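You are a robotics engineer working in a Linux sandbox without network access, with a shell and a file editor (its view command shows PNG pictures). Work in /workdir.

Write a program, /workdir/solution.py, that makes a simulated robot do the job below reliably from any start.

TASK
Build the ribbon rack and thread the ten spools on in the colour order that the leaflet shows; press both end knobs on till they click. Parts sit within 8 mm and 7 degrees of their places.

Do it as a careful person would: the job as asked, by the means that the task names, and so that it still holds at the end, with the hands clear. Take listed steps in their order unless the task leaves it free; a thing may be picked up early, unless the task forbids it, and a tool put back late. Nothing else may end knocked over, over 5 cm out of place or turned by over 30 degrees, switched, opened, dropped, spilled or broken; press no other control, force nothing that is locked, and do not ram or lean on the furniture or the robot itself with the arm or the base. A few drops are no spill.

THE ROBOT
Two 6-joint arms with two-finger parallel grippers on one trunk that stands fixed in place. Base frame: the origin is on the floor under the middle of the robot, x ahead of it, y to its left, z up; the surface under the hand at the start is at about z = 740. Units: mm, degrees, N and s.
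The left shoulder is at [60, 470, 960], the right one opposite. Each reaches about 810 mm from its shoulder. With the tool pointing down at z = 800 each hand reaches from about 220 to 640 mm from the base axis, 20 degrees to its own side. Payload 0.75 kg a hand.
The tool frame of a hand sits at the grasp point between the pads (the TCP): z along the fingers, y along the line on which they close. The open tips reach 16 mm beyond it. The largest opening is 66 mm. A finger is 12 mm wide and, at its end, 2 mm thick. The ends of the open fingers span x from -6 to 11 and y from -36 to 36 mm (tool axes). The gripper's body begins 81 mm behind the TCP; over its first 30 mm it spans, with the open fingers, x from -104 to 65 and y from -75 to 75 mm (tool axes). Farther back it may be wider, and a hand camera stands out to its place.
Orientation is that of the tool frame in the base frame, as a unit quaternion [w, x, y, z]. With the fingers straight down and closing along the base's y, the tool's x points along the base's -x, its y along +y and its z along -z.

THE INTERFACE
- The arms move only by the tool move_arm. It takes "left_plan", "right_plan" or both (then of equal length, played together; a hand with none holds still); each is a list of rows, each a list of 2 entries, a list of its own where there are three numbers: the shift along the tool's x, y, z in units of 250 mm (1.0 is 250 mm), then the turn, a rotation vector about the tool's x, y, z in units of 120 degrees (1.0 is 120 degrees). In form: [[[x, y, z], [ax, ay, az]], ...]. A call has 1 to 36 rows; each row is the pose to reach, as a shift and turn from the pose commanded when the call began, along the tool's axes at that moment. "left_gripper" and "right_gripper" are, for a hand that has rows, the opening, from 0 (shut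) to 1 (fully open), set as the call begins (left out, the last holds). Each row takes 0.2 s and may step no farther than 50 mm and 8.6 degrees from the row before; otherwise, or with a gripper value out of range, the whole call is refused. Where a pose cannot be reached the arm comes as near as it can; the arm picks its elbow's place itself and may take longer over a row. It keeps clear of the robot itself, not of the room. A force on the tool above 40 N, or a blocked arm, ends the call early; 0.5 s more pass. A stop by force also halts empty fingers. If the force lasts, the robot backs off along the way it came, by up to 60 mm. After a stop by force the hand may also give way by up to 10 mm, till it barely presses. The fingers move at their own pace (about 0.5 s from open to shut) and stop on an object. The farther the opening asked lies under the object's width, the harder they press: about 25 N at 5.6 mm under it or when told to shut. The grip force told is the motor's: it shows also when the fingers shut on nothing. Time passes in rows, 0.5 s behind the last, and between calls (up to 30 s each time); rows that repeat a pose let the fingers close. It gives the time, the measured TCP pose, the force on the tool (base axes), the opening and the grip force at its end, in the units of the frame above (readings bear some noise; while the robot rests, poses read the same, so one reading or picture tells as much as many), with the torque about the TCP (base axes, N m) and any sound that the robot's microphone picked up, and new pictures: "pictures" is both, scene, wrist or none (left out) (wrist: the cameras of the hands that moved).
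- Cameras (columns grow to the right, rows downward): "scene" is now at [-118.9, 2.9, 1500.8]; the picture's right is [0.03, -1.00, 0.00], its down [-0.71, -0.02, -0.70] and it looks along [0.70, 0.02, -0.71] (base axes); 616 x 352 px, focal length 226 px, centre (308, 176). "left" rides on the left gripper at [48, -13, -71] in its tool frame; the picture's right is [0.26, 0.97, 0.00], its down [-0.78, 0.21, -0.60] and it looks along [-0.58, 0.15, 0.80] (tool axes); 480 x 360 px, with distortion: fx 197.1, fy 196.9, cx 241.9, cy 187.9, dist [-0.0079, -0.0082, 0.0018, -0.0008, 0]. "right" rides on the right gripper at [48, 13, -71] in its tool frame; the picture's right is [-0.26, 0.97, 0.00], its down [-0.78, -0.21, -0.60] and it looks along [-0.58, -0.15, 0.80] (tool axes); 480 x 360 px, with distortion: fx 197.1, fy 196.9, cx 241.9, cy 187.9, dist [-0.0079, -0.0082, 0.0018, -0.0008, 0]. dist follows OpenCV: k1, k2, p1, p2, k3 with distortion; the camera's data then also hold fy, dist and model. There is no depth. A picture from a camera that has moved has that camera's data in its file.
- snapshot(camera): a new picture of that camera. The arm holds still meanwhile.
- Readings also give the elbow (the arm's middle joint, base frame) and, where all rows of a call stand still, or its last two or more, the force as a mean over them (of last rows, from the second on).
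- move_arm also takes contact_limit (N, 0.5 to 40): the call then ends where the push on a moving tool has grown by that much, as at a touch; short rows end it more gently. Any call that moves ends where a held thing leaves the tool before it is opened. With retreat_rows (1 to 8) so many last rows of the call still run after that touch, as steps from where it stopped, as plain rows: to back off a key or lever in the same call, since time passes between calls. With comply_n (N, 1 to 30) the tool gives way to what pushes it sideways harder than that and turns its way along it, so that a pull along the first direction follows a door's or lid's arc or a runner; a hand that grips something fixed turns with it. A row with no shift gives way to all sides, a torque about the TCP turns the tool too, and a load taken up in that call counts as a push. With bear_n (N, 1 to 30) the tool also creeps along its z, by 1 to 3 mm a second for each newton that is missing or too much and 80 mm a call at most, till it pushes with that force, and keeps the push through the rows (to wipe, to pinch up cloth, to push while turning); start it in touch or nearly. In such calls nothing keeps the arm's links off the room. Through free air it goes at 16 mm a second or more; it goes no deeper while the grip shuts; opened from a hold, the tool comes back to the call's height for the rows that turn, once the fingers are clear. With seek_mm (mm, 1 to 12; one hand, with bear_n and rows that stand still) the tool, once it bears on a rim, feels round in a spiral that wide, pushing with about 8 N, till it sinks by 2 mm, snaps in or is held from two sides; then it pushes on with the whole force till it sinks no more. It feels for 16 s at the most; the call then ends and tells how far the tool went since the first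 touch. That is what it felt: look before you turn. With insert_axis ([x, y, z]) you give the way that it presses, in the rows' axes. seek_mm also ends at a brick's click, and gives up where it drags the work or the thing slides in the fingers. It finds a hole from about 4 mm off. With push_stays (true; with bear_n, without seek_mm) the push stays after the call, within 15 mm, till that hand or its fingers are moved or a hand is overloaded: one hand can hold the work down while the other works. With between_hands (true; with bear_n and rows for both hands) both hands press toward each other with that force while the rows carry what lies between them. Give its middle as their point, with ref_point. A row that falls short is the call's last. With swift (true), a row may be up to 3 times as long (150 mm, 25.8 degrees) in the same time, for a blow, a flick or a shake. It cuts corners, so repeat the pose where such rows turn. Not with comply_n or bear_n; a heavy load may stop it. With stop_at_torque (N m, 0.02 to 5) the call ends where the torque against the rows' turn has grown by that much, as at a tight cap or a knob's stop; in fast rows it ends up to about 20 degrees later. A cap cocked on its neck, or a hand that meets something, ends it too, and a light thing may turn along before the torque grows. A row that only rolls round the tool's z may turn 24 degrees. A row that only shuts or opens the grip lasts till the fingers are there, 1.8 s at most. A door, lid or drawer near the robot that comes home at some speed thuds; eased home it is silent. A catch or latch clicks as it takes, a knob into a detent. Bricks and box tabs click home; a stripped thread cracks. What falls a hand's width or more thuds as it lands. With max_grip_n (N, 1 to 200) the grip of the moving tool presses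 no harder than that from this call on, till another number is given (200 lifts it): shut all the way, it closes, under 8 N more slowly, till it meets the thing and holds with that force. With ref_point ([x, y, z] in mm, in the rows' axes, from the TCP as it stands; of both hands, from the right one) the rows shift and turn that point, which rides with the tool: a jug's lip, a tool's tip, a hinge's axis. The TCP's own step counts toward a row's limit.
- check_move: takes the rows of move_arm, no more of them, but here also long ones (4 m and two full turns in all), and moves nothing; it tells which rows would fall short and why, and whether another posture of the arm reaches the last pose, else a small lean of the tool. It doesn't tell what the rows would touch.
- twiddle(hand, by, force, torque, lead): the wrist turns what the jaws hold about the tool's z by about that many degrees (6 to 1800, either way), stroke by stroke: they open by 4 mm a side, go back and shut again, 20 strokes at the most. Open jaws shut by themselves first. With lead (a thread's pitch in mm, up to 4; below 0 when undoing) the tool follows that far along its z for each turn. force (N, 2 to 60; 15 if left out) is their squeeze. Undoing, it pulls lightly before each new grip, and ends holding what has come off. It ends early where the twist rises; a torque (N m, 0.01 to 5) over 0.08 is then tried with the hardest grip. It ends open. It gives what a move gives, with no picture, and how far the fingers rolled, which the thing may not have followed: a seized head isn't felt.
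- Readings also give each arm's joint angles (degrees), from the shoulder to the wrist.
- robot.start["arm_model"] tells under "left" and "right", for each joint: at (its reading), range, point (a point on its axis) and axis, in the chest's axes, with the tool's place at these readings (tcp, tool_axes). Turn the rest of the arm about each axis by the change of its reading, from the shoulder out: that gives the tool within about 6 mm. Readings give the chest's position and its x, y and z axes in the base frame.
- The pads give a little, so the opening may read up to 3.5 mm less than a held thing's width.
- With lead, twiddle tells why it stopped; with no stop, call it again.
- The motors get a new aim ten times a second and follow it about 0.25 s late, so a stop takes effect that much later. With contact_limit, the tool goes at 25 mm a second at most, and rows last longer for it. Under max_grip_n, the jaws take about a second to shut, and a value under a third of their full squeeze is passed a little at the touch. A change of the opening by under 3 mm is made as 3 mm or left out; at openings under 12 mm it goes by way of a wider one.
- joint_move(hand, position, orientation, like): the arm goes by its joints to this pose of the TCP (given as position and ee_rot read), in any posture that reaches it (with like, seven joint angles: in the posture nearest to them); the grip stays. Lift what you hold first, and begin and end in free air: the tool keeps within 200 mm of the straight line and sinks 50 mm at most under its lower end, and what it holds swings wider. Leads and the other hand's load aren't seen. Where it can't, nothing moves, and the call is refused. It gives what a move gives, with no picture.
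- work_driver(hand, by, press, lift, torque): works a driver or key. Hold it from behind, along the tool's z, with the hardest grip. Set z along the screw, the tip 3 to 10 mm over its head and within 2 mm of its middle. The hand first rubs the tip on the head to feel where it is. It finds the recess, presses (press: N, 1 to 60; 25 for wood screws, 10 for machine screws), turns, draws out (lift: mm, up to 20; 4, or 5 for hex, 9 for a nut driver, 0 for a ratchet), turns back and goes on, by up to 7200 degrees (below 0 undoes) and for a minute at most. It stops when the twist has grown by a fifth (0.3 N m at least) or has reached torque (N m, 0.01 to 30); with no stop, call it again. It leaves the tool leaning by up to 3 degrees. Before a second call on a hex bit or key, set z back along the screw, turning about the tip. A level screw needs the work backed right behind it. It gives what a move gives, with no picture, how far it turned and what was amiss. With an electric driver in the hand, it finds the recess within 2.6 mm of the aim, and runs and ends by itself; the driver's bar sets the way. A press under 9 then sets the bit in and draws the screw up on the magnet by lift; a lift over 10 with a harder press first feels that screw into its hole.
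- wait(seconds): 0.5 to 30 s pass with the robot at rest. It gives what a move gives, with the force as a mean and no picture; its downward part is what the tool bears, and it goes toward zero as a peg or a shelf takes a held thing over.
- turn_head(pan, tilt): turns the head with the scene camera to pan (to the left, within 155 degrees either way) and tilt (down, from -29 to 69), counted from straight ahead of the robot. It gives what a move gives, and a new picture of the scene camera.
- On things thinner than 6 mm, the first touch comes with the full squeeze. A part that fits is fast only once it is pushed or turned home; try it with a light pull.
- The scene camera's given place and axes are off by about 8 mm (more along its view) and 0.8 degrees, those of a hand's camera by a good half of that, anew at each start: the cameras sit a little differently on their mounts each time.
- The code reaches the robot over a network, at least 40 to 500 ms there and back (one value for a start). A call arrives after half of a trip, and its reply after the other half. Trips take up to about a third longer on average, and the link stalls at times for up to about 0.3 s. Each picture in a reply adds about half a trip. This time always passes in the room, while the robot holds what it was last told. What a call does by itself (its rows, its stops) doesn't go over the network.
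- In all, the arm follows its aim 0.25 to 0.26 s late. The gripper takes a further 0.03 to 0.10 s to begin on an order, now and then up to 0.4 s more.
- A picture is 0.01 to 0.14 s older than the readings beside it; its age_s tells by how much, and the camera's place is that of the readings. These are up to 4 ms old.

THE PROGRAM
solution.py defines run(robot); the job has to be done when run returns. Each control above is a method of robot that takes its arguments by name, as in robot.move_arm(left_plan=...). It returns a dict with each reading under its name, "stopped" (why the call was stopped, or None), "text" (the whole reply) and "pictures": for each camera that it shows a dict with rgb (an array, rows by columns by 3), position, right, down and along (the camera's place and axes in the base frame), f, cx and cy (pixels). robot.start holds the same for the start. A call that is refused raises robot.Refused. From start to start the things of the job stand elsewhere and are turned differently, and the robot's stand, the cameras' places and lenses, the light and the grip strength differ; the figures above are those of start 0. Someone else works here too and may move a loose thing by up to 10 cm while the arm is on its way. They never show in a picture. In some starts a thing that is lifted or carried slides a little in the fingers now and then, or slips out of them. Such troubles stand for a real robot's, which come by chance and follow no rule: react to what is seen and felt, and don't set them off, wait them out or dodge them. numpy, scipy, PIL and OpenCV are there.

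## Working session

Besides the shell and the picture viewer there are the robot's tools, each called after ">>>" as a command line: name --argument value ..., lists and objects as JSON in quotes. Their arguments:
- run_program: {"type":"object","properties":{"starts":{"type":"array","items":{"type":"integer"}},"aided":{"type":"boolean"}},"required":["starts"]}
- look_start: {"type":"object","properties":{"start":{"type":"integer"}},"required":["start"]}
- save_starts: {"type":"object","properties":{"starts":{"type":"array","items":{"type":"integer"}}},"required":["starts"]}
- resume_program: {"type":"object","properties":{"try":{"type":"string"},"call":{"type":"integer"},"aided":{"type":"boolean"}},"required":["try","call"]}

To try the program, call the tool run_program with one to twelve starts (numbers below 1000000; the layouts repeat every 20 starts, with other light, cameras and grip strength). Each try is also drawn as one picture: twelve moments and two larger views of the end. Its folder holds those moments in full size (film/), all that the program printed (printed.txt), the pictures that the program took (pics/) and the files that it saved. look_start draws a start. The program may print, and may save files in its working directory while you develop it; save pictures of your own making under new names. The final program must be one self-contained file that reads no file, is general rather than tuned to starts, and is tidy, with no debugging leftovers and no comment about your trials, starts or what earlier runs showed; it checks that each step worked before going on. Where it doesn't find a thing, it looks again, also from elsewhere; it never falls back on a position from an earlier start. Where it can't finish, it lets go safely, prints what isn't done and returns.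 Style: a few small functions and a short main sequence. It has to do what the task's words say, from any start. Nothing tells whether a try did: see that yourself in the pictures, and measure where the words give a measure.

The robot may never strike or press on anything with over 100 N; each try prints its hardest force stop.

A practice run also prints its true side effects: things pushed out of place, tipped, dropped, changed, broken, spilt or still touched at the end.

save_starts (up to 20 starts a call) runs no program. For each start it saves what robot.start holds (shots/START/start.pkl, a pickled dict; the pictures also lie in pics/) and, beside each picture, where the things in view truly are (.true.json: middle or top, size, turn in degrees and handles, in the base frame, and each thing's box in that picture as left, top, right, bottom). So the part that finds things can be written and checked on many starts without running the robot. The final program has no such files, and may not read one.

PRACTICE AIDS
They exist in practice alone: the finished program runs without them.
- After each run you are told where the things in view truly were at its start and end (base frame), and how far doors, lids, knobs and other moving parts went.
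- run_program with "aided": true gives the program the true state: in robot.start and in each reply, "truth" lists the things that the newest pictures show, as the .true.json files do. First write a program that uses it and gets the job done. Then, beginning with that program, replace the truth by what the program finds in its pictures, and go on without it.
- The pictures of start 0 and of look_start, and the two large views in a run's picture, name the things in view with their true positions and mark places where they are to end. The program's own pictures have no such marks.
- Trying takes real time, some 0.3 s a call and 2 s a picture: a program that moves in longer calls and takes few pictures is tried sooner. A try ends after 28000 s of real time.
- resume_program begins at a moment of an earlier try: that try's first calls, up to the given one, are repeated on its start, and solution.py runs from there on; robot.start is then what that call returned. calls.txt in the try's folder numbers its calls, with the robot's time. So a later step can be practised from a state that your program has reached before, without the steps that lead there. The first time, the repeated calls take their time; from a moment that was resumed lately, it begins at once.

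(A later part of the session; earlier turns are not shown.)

```bash
cd /workdir && sed -n 830,1290p main.py
```

```text
def strain(angles):
    """0 for an easy posture, growing toward the joints' limits and infinite beyond them."""
    room = np.minimum(angles - LOWEST, HIGHEST - angles)
    cost = np.maximum(1 - room / (10, 10, 27, 30, 22, 24), 0) ** 2 + 2 * np.maximum(1 - room / 2.5, 0) ** 2
    return np.where(room.min(-1) < 0, np.inf, cost.sum(-1))


def between(A, B, count):
    """Poses on the straight way from A to B, without A."""
    return A @ stepped(np.linspace(0, 1, count + 1)[1:, None] * gap(B, A))


def friction(angles, direction):
    """How far each joint's command is expected to lie ahead of the joint, while it moves one way."""
    load = norm(chain(angles)[4][..., :2, 3], axis=-1, keepdims=True) / 400 - 1
    return ((0, -.95, -.4, 0, 0, 0) + load * (0, -.75, -.4, 0, 0, 0)
            + direction * ((.3, .65, .4, .15, .15, .22) + load * (.1, .75, .3, 0, 0, 0)))


class Joints(Frame):
    """The tool where the joints place it. The filter corrects the joints' zeros."""

    def __init__(self, name, parent):
        super().__init__(name, parent)
        self.angles, self.zeros = np.zeros((2, 6))

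    def twists(self):
        frames = self.parent.pose @ self.frames
        return np.transpose([twists(T)[:, 3:] @ axis for T, axis in zip(frames, JOINT_AXES)])

    def correct(self, step):
        self.zeros = self.zeros + step
        self.frames = np.array(chain(self.angles + self.zeros))
        self.local = self.frames[-1]


class Arm:
    """One arm: its frames in the belief, and moves that make up for the friction of its joints."""
    PLAY, ZEROS = spread(.7, .25), np.array([1, 1, 1, 2.5, 3, 4])

    def __init__(self, robot, side, belief):
        self.robot, self.side, self.belief = robot, side, belief
        model, chest = robot.start["arm_model"][side], np.array(robot.start["chest position"])
        self.origin = pose(chest + model["point"][1])
        self.shoulder = belief.add(Frame(side + " shoulder", None, self.origin), spread(4, .3))
        self.joints = belief.add(Joints(side + " joints", self.shoulder), self.ZEROS)
        self.tool = belief.add(Frame(side + " hand", self.joints), self.PLAY)
        mount = inv(self.read_pose(robot.start)) @ camera_pose(robot.start["pictures"][side])
        self.camera = belief.add(Camera(side + " camera", self.tool, mount), spread((2.7, 2.7, 5.5), .45))
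        self.other = self.held = self.dropped = self.width = None
        self.learned, self.direction, self.moved = np.zeros((3, 6)), np.zeros(6, int), np.zeros(6, bool)
        self.clicked, self.adrift = False, True
        self.read(robot.start)
        self.command = self.aim = self.angles

    @property
    def angles(self):
        return self.joints.angles

    def read_pose(self, reply):
        turn = Rotation.from_quat(np.roll(reply[self.side + "_ee_rot"], -1)).as_rotvec(degrees=True)
        return pose(reply[self.side + "_position"], turn)

    def read(self, reply):
        angles = joint_angles(inv(self.origin) @ self.read_pose(reply))
        keep = np.exp(-norm((angles - self.angles) * LEVERS) / 300 - .005)
        self.tool.correct((keep - 1) * gap(self.tool.local, np.eye(4)))
        self.belief.loosen(self.tool, self.PLAY * np.sqrt(1 - keep ** 2), keep)
        self.joints.angles = angles
        self.joints.correct(0)
        self.opening = reply[self.side + "_opening"]
        self.tool.shapes, self.shot = hand_shapes(round(self.opening)), reply["pictures"].get(self.side)

    def call(self, control, **arguments):
        try:
            reply = getattr(self.robot, control)(**arguments)
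        except self.robot.Refused as refusal:
            raise Failure(f"the robot refused a move: {refusal}") from None
        for arm in (self, self.other):
            arm.read(reply)
            arm.clicked |= any(sound in str(reply.get("heard")) for sound in ("snap", "click"))
        return reply

    def holds(self, width):
        return width - 3.7 < self.opening < width + 1.6

    def angles_for(self, T):
        """The joint readings at which the tool truly stands at T."""
        return joint_angles(inv(self.shoulder.pose) @ T @ inv(self.tool.local)) - self.joints.zeros

    def pose_at(self, angles):
        return self.shoulder.pose @ chain(angles + self.joints.zeros)[-1] @ self.tool.local

    def forearm(self):
        return Frame("forearm", self.shoulder, self.joints.frames[3], FOREARM_SHAPES)

    def synchronise(self):
        """Gives the supposed command outright, so that the commanded pose is known again."""
        if self.adrift:
            T = self.origin @ chain(self.command)[-1]
            self.call("joint_move", hand=self.side, position=T[:3, 3].tolist(),
                      orientation=np.roll(Rotation.from_matrix(T[:3, :3]).as_quat(), 1).tolist())
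            self.adrift = False

    def commands(self, path):
        """The path with each joint's friction added, by the way in which that joint is moving."""
        lag, last, commands = self.command - self.angles, self.angles, []
        self.moved = np.zeros(6, bool)
        for angles in path:
            moving = abs(angles - last) * LEVERS > .45
            self.direction = np.where(moving, np.sign(angles - last), self.direction).astype(int)
            self.moved |= moving
            ahead = friction(angles, self.direction) + self.learned[self.direction, range(6)]
            lag, last = np.where(self.moved, ahead, lag), np.where(moving, angles, last)
            commands.append(last + lag)
        return commands

    def rows(self, commands):
        """Joint commands as rows of a plan, which count from the present command."""
        steps = [gap(T, chain(self.command)[-1]) for T in chain(np.array(commands))[-1]]
        return {self.side + "_plan": [[(step[:3] / 250).tolist(), (step[3:] / 120).tolist()] for step in steps]}

    def done(self, reply, command):
        """Whether a call went to its end. If not, the robot now holds the measured posture against its weight."""
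        complete = not reply["stopped"] and "out of reach" not in reply["text"]
        self.command = command if complete else self.angles + friction(self.angles, 0)
        self.adrift |= not complete
        return complete

    def send(self, commands, opening=None, look=False):
        """Plays joint commands, with more rows between them where the steps are long."""
        rows = [self.command]
        for command in commands:
            step = gap(chain(command)[-1], chain(rows[-1])[-1])
            rows += list(np.linspace(rows[-1], command, int(max(norm(step[:3]) / 46, norm(step[3:]) / 8)) + 2)[1:])
        options = {} if opening is None else {self.side + "_gripper": float(np.clip(opening / OPEN, 0, 1))}
        for first in range(1, len(rows), 36):
            some = rows[first:first + 36]
            if look and first + 36 >= len(rows):
                options["pictures"] = "wrist"
            reply = self.call("move_arm", **self.rows(some), **options)
            complete = self.done(reply, some[-1])
            if self.held and (self.opening < self.width / 2 or "left the tool" in str(reply["stopped"])):
                self.dropped, self.held = self.held, None
                raise Failure(f"the {self.dropped.name} slipped out of the fingers")
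            if not complete:
                return False
        return True

    def follow(self, path, free=True, **options):
        """Goes along postures. In free air, it learns the friction from where it ends."""
        self.aim = path[-1]
        arrived = self.send(self.commands(path), **options)
        if arrived and free:
            surprise = np.clip(self.aim - self.angles, -.7, .7) * self.moved
            self.learned[self.direction, range(6)] += (.4, .4, .4, .25, .25, .25) * surprise
        return arrived

    def settle(self, tolerance=1., point=np.zeros(3)):
        """Corrects what the last move left over, until a point of the tool's frame is where it should be."""
        for _ in range(3):
            miss = gap(chain(self.angles)[-1] @ pose(point), chain(self.aim)[-1] @ pose(point))
            if max(norm(miss[:3]), 1.2 * norm(miss[3:])) < tolerance or not self.follow([self.aim]):
                break

    def standing(self, direction=0):
        """The command that keeps the present posture, with the joints about to move in some direction or in none."""
        self.direction[:], self.aim = 0, self.angles
        return self.angles + friction(self.angles, direction) + self.learned[1:].mean(0)

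    def lean(self, force, point):
        """What the command needs on top, for a force that the tool exerts at a world point."""
        moves = self.joints.twists()
        return np.degrees(force @ (moves[:3] + np.cross(moves[3:].T, point).T)) / 1000 / STIFFNESS

    def press(self, force, point):
        lean = self.lean(force, point)
        self.send(np.linspace(self.command, self.standing(np.tanh(lean / .3)) + lean, 5)[[1, 2, 3, 4, 4, 4]])

    def pushes(self, way, forces):
        """The commands for some forces along a way, along which the tool is to move on a little."""
        ahead = self.angles_for(pose(1.5 * way) @ self.tool.pose) - self.angles
        start = self.standing(np.tanh(ahead * LEVERS / .3)) + ahead - self.standing()
        forces = forces[..., None]
        return self.standing() + np.minimum(forces / 14, 1) * start + forces * self.lean(way, self.tool.pose[:3, 3])

    def relax(self):
        """Takes all push off the joints."""
        self.send(np.linspace(self.command, self.standing(), 5)[1:])

    def line(self, T, pace=25):
        """The postures of a straight move to T, at `pace` mm a row."""
        step = gap(T, self.tool.pose)
        return self.angles_for(between(self.tool.pose, T, int(max(norm(step[:3]), 4 * norm(step[3:])) / pace) + 1))

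    def glide(self, postures, pace=40):
        """The postures of a move by the joints through some postures, eased at both ends."""
        corners = np.array([self.angles, *postures])
        way = np.r_[0, np.cumsum(norm(np.diff(corners, axis=0) * np.maximum(LEVERS, 4.5), axis=1) + 1e-6)]
        share = np.linspace(0, 1, int(1.3 * way[-1] / pace) + 2)[1:]
        along = way[-1] * (share - .1 * np.sin(2 * np.pi * share))
        return np.transpose([np.interp(along, way, joint) for joint in corners.T])


def together(commands):
    """Plays joint commands of both arms in one call."""
    first, second = commands
    reply = first.call("move_arm", **first.rows(commands[first]), **second.rows(commands[second]))
    for arm in commands:
        arm.done(reply, commands[arm][-1])


# ---------------------------------------------------------------- parts and their grips

DOWN = turned(Y, 180)
HALF_TURNS = pose(turn=180 * np.array([0 * X, Z, X, Y]))
ROLLS = turned(Y, np.arange(0, 360, 15))
TIP = FINGER[0][0]


class Part(Frame):
    """A body with its ways to look the same, to lie on a flat top and to be gripped.
    A part whose place is not known has no shapes. Its `placers` are the hands that may fit it."""

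    def __init__(self, name, parent, local, shapes, symmetries=(), rests=(0 * X,), grips=(), placers=SIDES):
        super().__init__(name, parent, local, shapes)
        self.placers = placers
        self.corners = np.vstack([shape.corners for shape in shapes])
        size = np.ptp(self.corners, axis=0)
        self.skin = skin(shapes, np.sqrt(size @ np.roll(size, 1) / 130))
        self.model, self.symmetries, self.rests = shapes, np.array(symmetries), rests
        self.grips, self.widths, self.costs = (np.array([grip[k] for grip in grips]) for k in range(3))

    def correct(self, step):
        """A round part is never turned about its own axis, since no picture can tell that turn."""
        super().correct(step * (1, 1, 1, 1, len(self.symmetries) < len(ROLLS), 1))

    def middle(self):
        return placed(self.pose, self.skin[0]).mean(0)


def grip(place, heading, pitch, depth):
    """A tool pose from above, turned by `heading`, pitched about the line on which the fingers close,
    with the tips `depth` beyond a place."""
    return pose(place, heading * Z) @ DOWN @ turned(Y, pitch) @ pose((depth - TIP) * Z)


def drum_grips(y, width, headings, depths, lean=75):
    return [(grip(y * Y, heading, pitch, depth), width, (pitch / lean) ** 2 + (max(depths) - depth) / 10)
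            for heading in headings for pitch in range(-lean, lean + 1, 15) for depth in depths]


def make_upright(kit):
    grips = [(grip((0, 0, 72), 0, pitch, 14), 42, (pitch / 40) ** 2) for pitch in range(-50, 51, 10)]
    return Part("upright", kit, pose(UPRIGHT_HOME), upright_shapes(), HALF_TURNS[:2], grips=grips)


def make_tie(kit):
    faces = [(grip((x, 0, z), 0, pitch, 0), 7.6, (pitch / 70) ** 2 + abs(x) / 50 + (z + 4) / 30)
             for x in (-28, -12, -6, 0, 6, 12, 28) for z in (-4, 5) for pitch in range(-60, 61, 10)]
    edges = [(turned(X, 90) @ grip(x * X, 0, pitch, depth), 32, 2.5 - depth / 4 + (pitch / 40) ** 2)
             for x in (-30, 0, 30) for depth in (0, 2) for pitch in range(-45, 46, 15)]
    return Part("tie bar", kit, pose(TIE_HOME), tie_shapes(), HALF_TURNS, [0 * X, 90 * X], faces + edges)


def make_knob(kit, side):
    """The right hand fits it, since only the left one reaches a rod's head. Some grips are by its very end,
    for a hand at the limit of its reach."""
    sides = [side for y in (0, -3) for side in drum_grips(y, KNOB_WIDTH, (90, -90), (2, 4))]
    sides += [(grip(y * Y, sign * 90, -sign * pitch, 1), KNOB_WIDTH, .5 - y / 10)
              for y in (-3.5, -5.5) for sign in (1, -1) for pitch in (50, 55)]
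    ends = [(grip(0 * X, heading, 0, depth), 2 * KNOB_HALF, .5 - depth / 20)
            for heading in (0, 180) for depth in (3, 7)]
    rolls, rests = turned(Y, np.arange(0, 360, 6)), [0 * X, 90 * X, -90 * X]
    return Part(side + " knob", kit, pose(KNOB_HOMES[side]), knob_shapes(), rolls, rests, sides + ends, ["right"])


def make_spool(kit, colour):
    symmetries = np.concatenate([ROLLS, HALF_TURNS[1] @ ROLLS])
    faces = [(grip(10 * Z, 0, 0, 4), SPOOL_WIDTH, 1)]
    return Part(colour + " spool", kit, pose((*SPOOL_HOMES[colour], 23.4)), spool_shapes(colour), symmetries,
                [0 * X, 90 * X], drum_grips(0, 47, (90,), (3, 7, 13)) + faces)


class Rod(Part):
    """A rod with the spools and the knob that are meant for it. Its `hole` is the line along which it slides."""

    def __init__(self, kit, side, upright):
        grips = drum_grips(-42, 11, (-90,), (7, 11), 30)  # from here the hand's camera sees both ends
        super().__init__(side + " rod", kit, pose(ROD_HOMES[side]), rod_shapes(), ROLLS, [2.2 * X], grips)
        self.hole = Frame(side + " hole", upright, pose((HOLES[side], 0, HOLE_HEIGHT), ROD_DROOP * X))
        self.spools, self.knob = [make_spool(kit, colour) for colour in COLOUR_ORDER[side]], make_knob(kit, side)
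        self.closed, self.squeezes = False, 0  # whether its knob has clicked, and how often that was tried

    def sticking_out(self):
        """How far the head is from the upright."""
        return self.local[1, 3] - UPRIGHT_HALF

    def along(self, y):
        return (self.pose @ (0, y, 0, 1))[:3]


@functools.cache
def hand_points(opening):
    """Points all over the hand, closer together on the fingers."""
    shapes = hand_shapes(opening)
    pitches = [24] * 4 + [6, 14] * 2
    return np.vstack([points for shape, pitch in zip(shapes, pitches)
                      for points in (shape.corners, skin([shape], pitch)[0])])


def clearance(bodies, poses, points, far=25):
    """For each pose: how near points that ride on it come to the bodies, up to `far`."""
    if len(poses) > 400:
        return np.concatenate([clearance(bodies, half, points, far) for half in np.array_split(poses, 2)])
    world = placed(poses, points).reshape(-1, 3)
    nearest = np.full(len(poses), float(far))
    for body in bodies:
        T = body.pose
        corners = placed(T, np.vstack([shape.corners for shape in body.shapes]))
        near = np.flatnonzero(world[:, 2] < corners[:, 2].max() + far)
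        near = near[(abs(world[near, :2] - (corners.max(0) + corners.min(0))[:2] / 2)
                     < np.ptp(corners, axis=0)[:2] / 2 + far).all(1)]
        local = (world[near] - T[:3, 3]) @ T[:3, :3]
        for shape in body.shapes:
            close = ((local > shape.corners.min(0) - far) & (local < shape.corners.max(0) + far)).all(1)
            np.minimum.at(nearest, near[close] // len(points), shape.distance(local[close]))
    return nearest


def crowding(room):
    """The cost of passing something at this distance."""
    return np.where(room < .3, np.inf, 3 * np.maximum(1 - room / 9, 0) ** 2 + .3 * (1 - room / 25))


# ---------------------------------------------------------------- the bench

FLAT = spread((1, 1, .02), (.02, .02, .4))  # the doubt about a thing that may have slid a little
SLIP = spread((4, .15, 4), (.3, 4, .3))  # the same about a thing that slid between the fingers
HOVER = 70
PARKED = np.array([0, -15, 105, 0, 85, 0.])
OVERVIEW = [(-100, -270, 0), (60, -250, 0), (-130, -60, 0), (-100, 150, 0), (60, 120, 0)]


def back(mm):
    return pose(-mm * Z)


def best(cost):
    if not np.isfinite(cost).any():
        raise Failure("no hand reaches there")
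    return np.unravel_index(cost.argmin(), cost.shape) if cost.ndim > 1 else cost.argmin()


class Bench:
    """The robot, the kit and what is known about them."""

    def __init__(self, robot):
        self.robot, self.belief, self.pictures, self.pushed, self.done = robot, Belief(), [], False, set()
        self.head = self.belief.add(Camera("head camera", None), spread(0, 0))
        self.arms = [Arm(robot, side, self.belief) for side in SIDES]
        self.left, self.right = self.arms
        self.left.other, self.right.other = self.right, self.left
        self.kit = Part("kit", None, pose((0, 0, TABLE_HEIGHT + MAT_THICKNESS)), kit_shapes() + base_shapes())
        self.belief.add(self.kit, spread(0, 0)).shapes = kit_shapes()
        self.base = Part("base", self.kit, np.eye(4), base_shapes())
        self.room = Frame("room", self.kit, shapes=room_shapes())
        self.trunk = Frame("trunk", None, shapes=trunk_shapes())
        self.rails = Frame("rails", self.kit, shapes=self.kit.shapes[1:])
        self.upright, self.tie = make_upright(self.kit), make_tie(self.kit)
        self.rods = [Rod(self.kit, side, self.upright) for side in HOLES]
        self.parts = [self.base, self.upright, self.tie]
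        self.parts += [part for rod in self.rods for part in (rod, rod.knob, *rod.spools)]
        for part in self.parts:
            self.belief.add(part, spread(1, (1, .01, 1)))
        for rod in self.rods:
            self.belief.add(rod.hole, spread((.15, 0, .2), (.4, 0, .6)))
        self.belief.loosen(self.base, FLAT, keep=0)
        self.upright.shapes = self.tie.shapes = ()

    def at(self, *place):
        """A point of the kit's frame in the world."""
        return (self.kit.pose @ (*place, 1))[:3]

    # Seeing

    def jumps(self, camera):
        """The frames that may be far from where they are believed to be. Each comes with the part that shows
        this, how far it may be and along which axes, the share of that part's edge samples under which a jump
        is tried, and how many more the jump has to bring."""
        held = [(arm.held, arm.held, SLIP, arm.tool.pose, .72, 4) for arm in self.arms
                if arm.held and not (arm.held in self.rods and camera is arm.camera)]
        rack = self.base, self.base, 4 * FLAT, self.base.pose @ pose(-60 * Y), .72 if self.pushed else .35, 15
        return held + [rack] + [(arm.joints, self.kit, Arm.ZEROS / 2, None, .62, 100)
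                                for arm in self.arms if camera is arm.camera]

    def fit(self, shot, camera):
        """A fit to a picture. Where the kit has to be searched for, it is the best of several."""
        parts, fits = [part for part in self.parts if part.shapes], []
        for count in range(1, 10):
            fits.append(Fit(self.belief, Picture(shot, camera)).run(self.kit, parts))
            fit = max(fits, key=lambda fit: fit.tally(self.kit)[1])
            due, found = fit.tally(self.kit)
            if not fit.searched or count >= 3 and found > .75 * due:
                break
        return fit

    def observe(self, shot, camera):
        """Updates the belief from a picture. Where something fits it badly, a jump is tried."""
        fit = self.fit(shot, camera)
        for frame, shown, doubt, axes, suspect, gain in self.jumps(camera):
            due, found = fit.tally(shown)
            if due >= 3 * gain and found < suspect * due:
                before = self.belief.cov.copy()
                self.belief.loosen(frame, doubt, axes=axes)
                trial = self.fit(shot, camera)
                now_due, now_found = trial.tally(shown)
                if now_found > max(found + gain, max(found / due + .15, .55) * now_due):
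                    fit = trial
                else:
                    self.belief.cov = before
        picture = fit.apply().picture
        self.pushed &= self.base not in fit.present
        if self.kit in fit.present:
            camera.casts, from_kit = picture.casts, inv(self.kit.pose)
            picture.camera = Camera(camera.name, self.kit, from_kit @ picture.pose)
            picture.hands = [Frame("hand", self.kit, from_kit @ arm.tool.pose, arm.tool.shapes) for arm in self.arms]
            self.pictures = self.pictures[-4:] + [picture]
        return fit

    def look(self, arm):
        if not arm.shot:
            arm.send([arm.command], look=True)
        shot, arm.shot = arm.shot, None
        if arm.held and arm.held not in self.rods:
            self.belief.loosen(arm.held, SLIP / 12, axes=arm.tool.pose)
        return self.observe(shot, arm.camera)

    def find_kit(self):
        """Finds the mat with its base in a picture of the head's camera."""
        shot = self.robot.turn_head(pan=0, tilt=55)["pictures"]["scene"]
        self.belief.put(self.head, camera_pose(shot), spread((7, 7, 12), .8))
        evidence = Evidence(Picture(shot, self.head), self.kit, [arm.tool for arm in self.arms])
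        grid = combinations(range(350, 750, 20), range(-200, 500, 20), [self.kit.pose[2, 3]])
        poses = np.concatenate([pose(grid, yaw * Z) for yaw in (-12, 0, 12)])
        self.belief.put(self.kit, poses[evidence.colour(poses)[0].argmax()], spread((10, 10, 2), (.2, .2, 5)))
        return self.observe(shot, self.head)

    def view(self, arm, target, distance, unlike, room=20, subject=None):
        """Takes a picture of a point from about this far, along a line unlike some others, which it adds to them."""
        sight = unit(arm.camera.local[:3, :3] @ (0, -.25, 1))
        turns = combinations(range(0, 360, 20), range(-60, 51, 10), range(-40, 41, 20), (1, 1.35, 1.8))
        poses = turned(Z, turns[:, 0]) @ turned(Y, 180 + turns[:, 1]) @ turned(X, turns[:, 2])
        poses = pose(target) @ poses @ pose(-arm.camera.local[:3, 3] - distance * turns[:, 3:] * sight)
        lines, angles = poses[:, :3, :3] @ sight, arm.angles_for(poses)
        cost = (angle(lines, -Z) / 45) ** 2 + 2 * np.log(turns[:, 3]) + norm(angles - arm.angles, axis=1) / 250
        cost += sum(2 * np.exp(-(angle(lines, line) / 30) ** 2) for line in unlike)
        cost += 2 * (render(self.obstacles(arm, [subject]), target, -lines)[0] < distance)
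        few = np.argsort(cost + strain(angles))[:500]
```

```bash
cd /workdir && sed -n 1290,1760p main.py
```

```text
        few = np.argsort(cost + strain(angles))[:500]
        k = few[best(cost[few] + self.cost(arm, poses[few], OPEN, margin=room))]
        unlike.append(lines[k])
        self.travel(arm, angles[k], opening=None if arm.held else OPEN, look=True)
        return self.look(arm)

    def nearer(self, point):
        """The arm that is better placed to look at a point."""
        return min(self.arms, key=lambda arm: norm(arm.origin[:3, 3] - point) + 150 * bool(arm.held))

    def scan(self, spots):
        """Takes pictures of some points from well above whatever may stand there."""
        lines = []
        for spot in spots:
            arm = self.nearer(spot)
            self.park(arm.other)
            self.view(arm, spot, 300, lines, room=90)

    def sees(self, part, arm):
        """Whether a part shows where it is believed to be, in one of two close views."""
        lines = []
        return any(part in self.view(arm, part.middle(), 170, lines, subject=part).present for _ in range(2))

    def locate(self, part, middle, radius):
        """The likeliest pose of a part that lies near a point, and what the latest pictures say for it."""
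        others = [body for body in [self.kit] + self.parts if body.shapes and not body.rides_on(part)]
        evidences = [Evidence(picture, part, others + picture.hands) for picture in self.pictures]
        places = middle + RANDOM.uniform(-radius, radius, (4000 + 100 * radius, 3))
        kit = placed(inv(self.kit.pose), places)
        places[:, 2] = self.at(0, 0, 0)[2] - MAT_THICKNESS * ~within(kit, MAT)
        places[:, 2] += BASE_TOP * (self.base in others) * within(placed(inv(self.base.pose), places), BASE)
        found = []
        for rest in part.rests:
            lift = -placed(pose(turn=rest), part.corners)[:, 2].min()
            turns = np.outer(RANDOM.uniform(0, 360, len(places)), Z)
            T = sift(evidences, pose(places + lift * Z, turns) @ pose(turn=rest))
            found += [polish(evidences, pose(T[:3, 3], turn * Z) @ pose(-T[:3, 3]) @ T) for turn in range(0, 360, 90)]
        T = max(found, key=lambda item: item[1])[0]
        return T, merit(evidences, T[None])[0]

    def lose(self, part):
        """Notes that a part is no longer where it was."""
        part.shapes, self.pictures = (), []

    def examine(self, part, T):
        """Takes a closer look at a lost part that seems to lie at T, to tell how it lies.
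        Tells whether it is there; else it stays lost."""
        parent, local, there = part.parent, part.local, False
        part.parent, part.shapes = self.kit, part.model
        self.belief.put(part, T, spread(3, 3))
        arm, lines = self.nearer(part.middle()), [-Z]
        try:
            self.park(arm.other)
            if len(part.rests) > 1:
                for _ in range(3):
                    self.view(arm, part.middle(), 180, lines, 30, part)
                self.belief.put(part, self.locate(part, part.pose[:3, 3], 15)[0], spread(2, 3))
            there = self.sees(part, arm)
        finally:
            if not there:
                part.parent, part.shapes = parent, ()
                self.belief.put(part, parent.pose @ local, spread((.3, 3, .3), .3))
        return there

    def find(self, part):
        """Looks for a lost part around where it was, then all over the mat.
        A part of the rack that is found nowhere else is taken to be in the rack after all."""
        middle, everywhere = np.r_[part.middle()[:2], self.at(0, 0, 10)[2]], [self.at(*spot) for spot in OVERVIEW]
        for spots, radius in (([] if self.pictures else [middle] * 2, 170), ([middle] * 3, 170), (everywhere, 450)):
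            self.scan(spots)
            T, score = self.locate(part, middle, radius) if self.pictures else (None, 0)
            if score > .2 and self.examine(part, T):
                self.done.discard(part.name)
                return
        if part.parent is not self.kit:
            part.shapes = part.model
        raise Failure(f"the {part.name} is nowhere to be seen")

    def confirm(self, part):
        """Makes sure of where a part is. Tells whether that took no further move."""
        arm = next((arm for arm in self.arms if arm.shot), self.nearer(part.middle()))
        if part in self.look(arm).present:
            return True
        if part.parent is self.kit:
            self.belief.loosen(part, 4 * FLAT, axes=pose(part.middle()))
        else:
            self.belief.loosen(part, spread(12 * Y, 0))
        if part in self.look(arm).present:
            return True
        if not self.sees(part, arm):
            self.lose(part)
            raise Failure(f"the {part.name} is not where it should be")
        return False

    def touched(self):
        """Allows for the rack having been pushed a little."""
        self.pushed = True
        self.belief.loosen(self.base, FLAT, axes=self.base.pose @ pose(-60 * Y))
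        self.belief.loosen(self.kit, FLAT / 4)
        if self.upright.parent is self.base:
            self.belief.loosen(self.upright, spread(0, .3 * X))
        if self.tie.parent is self.upright:
            self.belief.loosen(self.tie, spread((.3, 1.5, .5), (1, .3, 1.5)))

    # Moving

    def obstacles(self, arm, ignore=()):
        bodies = [body for body in self.belief.bodies() if body not in (arm.tool, arm.held, *ignore)]
        return [self.room, self.trunk] + bodies + [arm.other.forearm()] * (arm.other.tool in bodies)

    def cost(self, arm, poses, opening=None, ignore=(), margin=0):
        """How bad each tool pose is for the joints and for the hand's room; infinite where it can't be."""
        cost = strain(arm.angles_for(poses))
        good = np.isfinite(cost)
        points = hand_points(round(arm.opening if opening is None else opening))
        cost[good] += crowding(clearance(self.obstacles(arm, ignore), poses[good], points, 25 + margin) - margin)
        return cost

    def travel(self, arm, goal, **options):
        """Moves to a posture by the joints, over whatever is in the way."""
        points = hand_points(round(max(arm.opening, options.get("opening") or 0)))
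        if arm.held:
            points = np.vstack([points, placed(arm.held.local, arm.held.skin[0])])
        start, up = arm.angles, np.array([0, -1, 0, 0, 0, 0])
        routes = [[start + first * up, goal + last * up, goal]
                  for first, last in itertools.product((0, 6, 14, 28), repeat=2)]
        routes += [[np.r_[end[0], PARKED[1:3], end[3:]] for end in (start, goal)] + [goal + 10 * up, goal]]
        costs = []
        for route in routes:
            path = arm.glide(route, 20)
            room = clearance(self.obstacles(arm), arm.pose_at(path), points)
            wanted, needed = (np.minimum(room[0] + rate * norm((path - start) * LEVERS, axis=1),
                                         room[-1] + rate * norm((path - goal) * LEVERS, axis=1)) for rate in (.3, .07))
            costs.append(len(path) + 8 * np.maximum(np.minimum(wanted, 20) - room, 0).max()
                         + 1e4 * (room < np.minimum(needed - 1, 4)).any())
            if costs[-1] == len(path) and len(costs) == 1:
                break
        if min(costs) > 1e4:
            raise Failure("no free way")
        if not arm.follow(arm.glide(routes[np.argmin(costs)]), **options):
            raise Failure("the arm was stopped on its way")

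    def back_off(self, arm):
        """Takes a hand out of a tight place by the freest of a few straight moves."""
        ways = [back(HOVER), inv(arm.tool.pose) @ pose(HOVER * Z) @ arm.tool.pose]
        paths = [between(arm.tool.pose, arm.tool.pose @ way, 7) for way in ways]
        rooms = [clearance(self.obstacles(arm), path, hand_points(round(arm.opening))).sum()
                 - 100 * np.isinf(strain(arm.angles_for(path))).sum() for path in paths]
        if min(rooms) < 7 * 25:
            arm.follow(arm.angles_for(paths[np.argmax(rooms)]), free=False)

    def park(self, arm):
        if abs(arm.angles - PARKED).max() > 3:
            self.travel(arm, PARKED)
        arm.synchronise()

    def slide(self, arm, T, pace=15, **options):
        """Moves the tool straight to a pose through free air."""
        if not arm.follow(arm.line(T, pace), **options):
            raise Failure("the arm was stopped on its way")


# ---------------------------------------------------------------- picking and handing over

HANDOVER = 4  # what a handover costs beside a poor posture or a tight fit
SPARE = 16  # how much wider than a part the fingers are before they shut on it
STAGE = (380, 0, 920)  # a place in free air that both hands reach well


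def leaning_cost(tools):
    return (angle(tools[..., :3, 2], -Z) / 70) ** 4


def askew(stances):
    """The cost of each stance of a part for leaning away from the first one."""
    return 150 * (1 - abs(stances[:, :3, 1] @ stances[0, :3, 1]))


def grip_costs(bench, arm, part, goals, spare, ignore):
    """The cost of each grip (columns) in each stance of a part (rows), over some goals.
    A goal is a pose in all its stances. At the last goal the hand also has to come or go."""
    tools = [stances[:, None] @ part.grips for stances in goals]
    cost = leaning_cost(tools[-1]) + askew(goals[-1])[:, None]
    for T, weight in [(T, 1 / len(tools)) for T in tools] + [(tools[-1] @ back(mm), .3) for mm in (HOVER / 2, HOVER)]:
        cost[cost > 8] = np.inf
        for width in np.unique(part.widths):
            good = np.isfinite(cost) & (part.widths == width)
            cost[good] += weight * bench.cost(arm, T[good], min(width + spare, OPEN), ignore)
    return cost


def placing_costs(bench, arm, part, goals):
    """What each grip costs for bringing a part to some goals."""
    able = goals and arm.side in part.placers
    cost = grip_costs(bench, arm, part, goals, 10, [part, arm.other.tool]).min(0) if able else np.inf
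    return part.costs + np.minimum(cost, 3 * HANDOVER)


def second_grips(part, hold, width, costs):
    """The cost of each stance and grip while another hand has the part by `hold`."""
    cost = np.tile(np.where(costs < costs.min() + 3, costs, np.inf), (len(part.symmetries), 1))
    holds = part.symmetries[:, None] @ part.grips
    cost[angle(holds[..., :3, 2], hold[:3, 2]) < 60] = np.inf
    first = [Frame("hand", None, hold, hand_shapes(round(opening))) for opening in (width, width + 10)]
    for mm, own in itertools.product((0, 20), np.unique(part.widths)):
        good = np.isfinite(cost) & (part.widths == own)
        for opening, hand in ((min(own + SPARE, OPEN), first[0]), (own, first[1])):
            cost[good] += crowding(clearance([hand], holds[good] @ back(mm), hand_points(round(opening))) - 4) / 2
    return cost


def taking_costs(bench, arm, part, spare):
    """The cost of each stance and grip for picking a part up.
    A knob lies so low that the fingers could catch on its rails as they shut."""
    stances = part.pose @ part.symmetries
    cost = grip_costs(bench, arm, part, [pose(40 * Z) @ stances, stances], spare, [arm.other.tool])
    if part in (rod.knob for rod in bench.rods):
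        for width in np.unique(part.widths):
            good = np.isfinite(cost) & (part.widths == width)
            room = clearance([bench.rails], (stances[:, None] @ part.grips)[good], hand_points(round(width)), 3)
            cost[good] += np.where(room < 2.5, np.inf, 0)
    return cost


def choose(bench, part, goals, spare):
    """The hand, its pose on the part and the part's width there that best suit picking and placing."""
    placing = {arm: placing_costs(bench, arm, part, goals) for arm in bench.arms}
    options = []
    for arm in bench.arms:
        take = taking_costs(bench, arm, part, spare)
        holds = part.symmetries[take.argmin(0)] @ part.grips
        options += zip(take.min(0) + placing[arm], take.min(0) + part.costs, itertools.repeat(arm), holds, part.widths)
    totals, takes = np.transpose([option[:2] for option in options])
    for k in np.argsort(takes)[:16]:
        arm, hold, width = options[k][2:]
        if takes[k] + HANDOVER + placing[arm.other].min() < totals.min():
            totals[k] = min(totals[k], takes[k] + HANDOVER + second_grips(part, hold, width, placing[arm.other]).min())
    return options[best(totals)][2:]


def inspect(bench, arm, part, hover):
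    """Takes the open hand to a pose near a part, and makes sure of the part from there."""
    bench.travel(arm, arm.angles_for(part.pose @ hover), opening=OPEN, look=True)
    if not bench.confirm(part):
        bench.travel(arm, arm.angles_for(part.pose @ hover))


def shut_on(bench, arm, part, hold, width, spare=SPARE):
    """Shuts the fingers on a part, coming from the place above its grip."""
    bench.slide(arm, part.pose @ hold @ back(22), opening=width + spare, look=True)
    bench.look(arm)
    bench.slide(arm, part.pose @ hold @ back(4), 10)
    arm.settle(2)
    bench.slide(arm, part.pose @ hold, 5)
    arm.settle(1.3)
    arm.send([arm.command] * 3, opening=0)
    if not arm.holds(width):
        arm.send([arm.command] * 3, opening=width + spare)
        bench.belief.loosen(part, spread(3, 5))
        part.costs = part.costs + RANDOM.uniform(0, 1, len(part.costs))  # so that other grips get their turn
        raise Failure(f"the fingers missed the {part.name}")
    arm.width = width


def grasp(bench, arm, part, hold, *widths):
    shut_on(bench, arm, part, hold, *widths)
    bench.belief.attach(part, arm.tool)
    part.local = pose(-(part.local @ hold)[1, 3] * Y) @ part.local  # the fingers centre it
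    bench.belief.loosen(part, spread((.7, 1, .7), (.8, .7, .8)), axes=arm.tool.pose)
    arm.held = part


def let_go(bench, arm, hover=HOVER):
    """Opens the fingers and draws the hand back."""
    arm.held = None
    arm.send([arm.command] * 2, opening=arm.width + 14)
    bench.slide(arm, arm.tool.pose @ back(hover), look=True)


def witness(bench, arm):
    """Lets the other hand look at the held part from the side, where a slip shows best.
    A rod is held up between the arms for that, since its tilt takes a close view."""
    if arm.held in bench.rods:
        bench.travel(arm, arm.angles_for(pose(STAGE, -45 * np.sign(arm.origin[1, 3]) * X) @ DOWN))
    bench.belief.loosen(arm.held, SLIP, axes=arm.tool.pose)
    edgewise = (arm.tool.pose @ ROLLS[::2])[:, :3, 0]
    bench.view(arm.other, arm.held.middle(), 190, list(edgewise), 25, arm.held)
    bench.park(arm.other)


def take(bench, part, goals, spare=SPARE):
    """Grasps a part where it lies. In a tight place, the fingers open less."""
    try:
        arm, hold, width = choose(bench, part, goals, spare)
    except Failure:
        if spare <= SPARE / 4:
            raise
        return take(bench, part, goals, spare / 2)
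    bench.park(arm.other)
    inspect(bench, arm, part, hold @ back(HOVER))
    grasp(bench, arm, part, hold, width, spare)
    return arm


def pick(bench, part, goals):
    """Picks a part up. One that can't be taken is looked at anew, since it may lie otherwise than believed."""
    for arm in bench.arms:
        if arm.held:
            put_down(bench, arm)
    try:
        arm = take(bench, part, goals)
    except Failure:
        if part.parent is bench.kit:
            bench.lose(part)
        raise
    bench.slide(arm, pose(45 * Z) @ arm.tool.pose, 10, look=True)
    bench.look(arm)
    if part in bench.rods:
        witness(bench, arm)
    return arm


def meeting(bench, giver, holds, costs):
    """The pose of the held part at which the other hand best takes it, and which of some holds it uses."""
    taker, part = giver.other, giver.held
    places = combinations((300, 370, 440), (-60, 0, 60), (900, 950))
    poses = pose(np.resize(places, (5400, 3)), Rotation.random(5400, random_state=0).as_rotvec(degrees=True))
    tools = {giver: poses @ inv(part.local) + 0 * holds[:, None], taker: poses @ holds[:, None]}
    stations = [(arm, T @ back(mm)) for arm, T in tools.items() for mm in (0, HOVER)]
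    cost = costs[:, None] + sum(strain(arm.angles_for(T)) + leaning_cost(T) / 8 for arm, T in stations) / 2
    few = np.unravel_index(np.argsort(cost, axis=None)[:200], cost.shape)
    k = best(cost[few] + sum(bench.cost(arm, T[few], OPEN, [part, arm.other.tool], 10) for arm, T in stations))
    return poses[few[1][k]], few[0][k]


def hand_over(bench, giver, goals):
    """Passes the held part to the other hand, by the grip that is best for bringing it to some goals."""
    taker, part = giver.other, giver.held
    placing = placing_costs(bench, taker, part, goals)
    if goals and placing.min() >= 3 * HANDOVER:  # only the giver can place it, so it has to come back
        first = placing_costs(bench, giver, part, goals)
        placing = part.costs / 3 + [second_grips(part, *grip, first).min() for grip in zip(part.grips, part.widths)]
    cost = second_grips(part, inv(part.local), giver.width, placing)
    stances, grips = np.unravel_index(np.argsort(cost, axis=None)[:12], cost.shape)
    holds = part.symmetries[stances] @ part.grips[grips]
    T, k = meeting(bench, giver, holds, cost[stances, grips])
    bench.park(taker)
    bench.travel(giver, giver.angles_for(tool_for(giver, T)), look=True)
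    bench.look(giver)
    bench.travel(taker, taker.angles_for(part.pose @ holds[k] @ back(HOVER)), opening=OPEN, look=True)
    bench.look(taker)
    grasp(bench, taker, part, holds[k], part.widths[grips[k]])
    let_go(bench, giver)
    bench.belief.loosen(part, SLIP / 3, axes=taker.tool.pose)
    bench.park(giver)
    bench.look(taker)
    return taker


def tool_for(arm, T):
    """Where the tool has to be for its part to be at T."""
    return T @ inv(arm.held.local)


def stance_costs(bench, arm, goals):
    """What it costs to bring the held part to some goals, in each of their stances."""
    if arm.side not in arm.held.placers:
        return np.full(len(goals[0]), np.inf)
    tools = [tool_for(arm, stances) for stances in goals]
    cost = sum(bench.cost(arm, T, arm.width + 7, [arm.other.tool]) for T in tools) / len(tools)
    cost += .3 * bench.cost(arm, tools[-1] @ back(HOVER), arm.width + 10, [arm.other.tool])
    return cost + leaning_cost(tools[-1]) + askew(goals[-1])


def bring(bench, part, goals):
    """Brings a part to the first of some goals, in a hand that can take it on through the others."""
    arm = next((arm for arm in bench.arms if arm.held is part), None) or pick(bench, part, goals)
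    cost = stance_costs(bench, arm, goals)
    for _ in range(2):
        if cost.min() > HANDOVER and cost.min() > HANDOVER + placing_costs(bench, arm.other, part, goals).min():
            arm = hand_over(bench, arm, goals)
            cost = stance_costs(bench, arm, goals)
    bench.park(arm.other)
    bench.travel(arm, arm.angles_for(tool_for(arm, goals[0][best(cost)])), look=True)
    bench.look(arm)
    return arm


def put_down(bench, arm):
    """Lays the held part on a free spot of the mat."""
    part = arm.held
    stances = np.concatenate([pose(turn=rest) @ part.symmetries for rest in part.rests])
    stances = stances[np.argsort(leaning_cost(tool_for(arm, stances)))[:4]]
    corners = placed(stances, part.corners)
    stances = pose(-np.c_[corners.mean(1)[:, :2], corners[..., 2].min(1)]) @ stances
    count = 1000
    drops = RANDOM.choice((3, 8, 14), count)
    spots = np.transpose([RANDOM.uniform(low + 30, high - 30, count) for low, high in MAT] + [drops])
    poses = bench.kit.pose @ pose(spots, np.outer(RANDOM.uniform(0, 360, count), Z)) @ np.resize(stances, (count, 4, 4))
    tools = tool_for(arm, poses)
    obstacles = bench.obstacles(arm, [bench.kit])[1:] + [bench.rails]
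    cost = drops / 3 + leaning_cost(tools) + bench.cost(arm, tools, arm.width + 14)
    cost += 2 * crowding(clearance(obstacles, pose(np.outer(2 - drops, Z)) @ poses, part.skin[0]))
    T = tools[best(cost)]
    bench.travel(arm, arm.angles_for(pose(40 * Z) @ T))
    bench.slide(arm, pose(-2 * Z) @ T, 8)
    bench.belief.attach(part, bench.kit)
    bench.belief.loosen(part, spread(3, 4))
    let_go(bench, arm)
    if len(part.rests) > 1:  # it may have tipped over
        bench.lose(part)


# ---------------------------------------------------------------- leading parts in

def sideways(way):
    """Unit vectors across a way: a zero one first, then up, down and to both sides."""
    up = unit(np.cross(way, X)) * np.sign(np.cross(way, X) @ (0, .1, 1))
    return np.array([0 * up, up, -up, np.cross(way, up), np.cross(up, way)])


class Seat:
    """A part's place on another one and the straight way into it. `lead` is the part's leading point,
    which meets the way's mouth `depth` mm before the place and may be `play` mm off to go in.
    A part with wide holes may take one of several `leans` on its way."""

    def __init__(self, part, parent, place, way, lead, depth, play, leans=(0,)):
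        self.part, self.parent, self.local = part, parent, pose(place)
        self.way, self.lead, self.depth, self.play = way, lead * way, depth, play
        self.stances = np.concatenate([turned(X, lean) @ part.symmetries for lean in leans])

    def pose(self, short=0.):
        return self.parent.pose @ self.local @ pose(-short * self.way)

    def goals(self, end=0):
        """The part's stances before the mouth and `end` mm short of the place."""
        return [self.pose(short) @ self.stances for short in (self.depth + 20, end)]

    def stance(self):
        """The stance that the part is nearest to."""
        return self.stances[np.trace(inv(self.pose() @ self.stances) @ self.part.pose, axis1=1, axis2=2).argmax()]

    def aim(self, short):
        """Where the part is led to, to be so far short of its place."""
        return self.pose(short) @ self.stance()

    def error(self):
        """How far the part's leading point is short of its place and to the side of its way, and the part's tilt."""
        T = inv(self.pose()) @ self.part.pose @ inv(self.stance())
        shift = (T @ (*self.lead, 1))[:3] - self.lead
        return -shift @ self.way, norm(np.cross(shift, self.way)), angle(T[:3, :3] @ self.way, self.way)

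    def direction(self):
        return self.pose()[:3, :3] @ self.way

    def mouth(self):
        return (self.pose(self.depth) @ (*self.lead, 1))[:3]


def advance(arm, seat, end, shift=0 * X, look=False):
    """Moves the held part along its way until it is `end` mm short of its seat. Tells whether it got there."""
    start = seat.error()[0]
    shorts = np.linspace(start, end, int(abs(start - end) / 4) + 2)[1:]
    path = arm.angles_for(np.array([tool_for(arm, pose(shift) @ seat.aim(short)) for short in shorts]))
    arm.follow(path, min(start, end) > seat.depth, look=look)
    return seat.error()[0] < end + 4


def feel(arm, seat):
    """Slides the held part around on the rim that it has met, ever wider. Returns the shift at which it sank in."""
    rim, across = seat.error()[0], sideways(seat.direction())[1::2]
```

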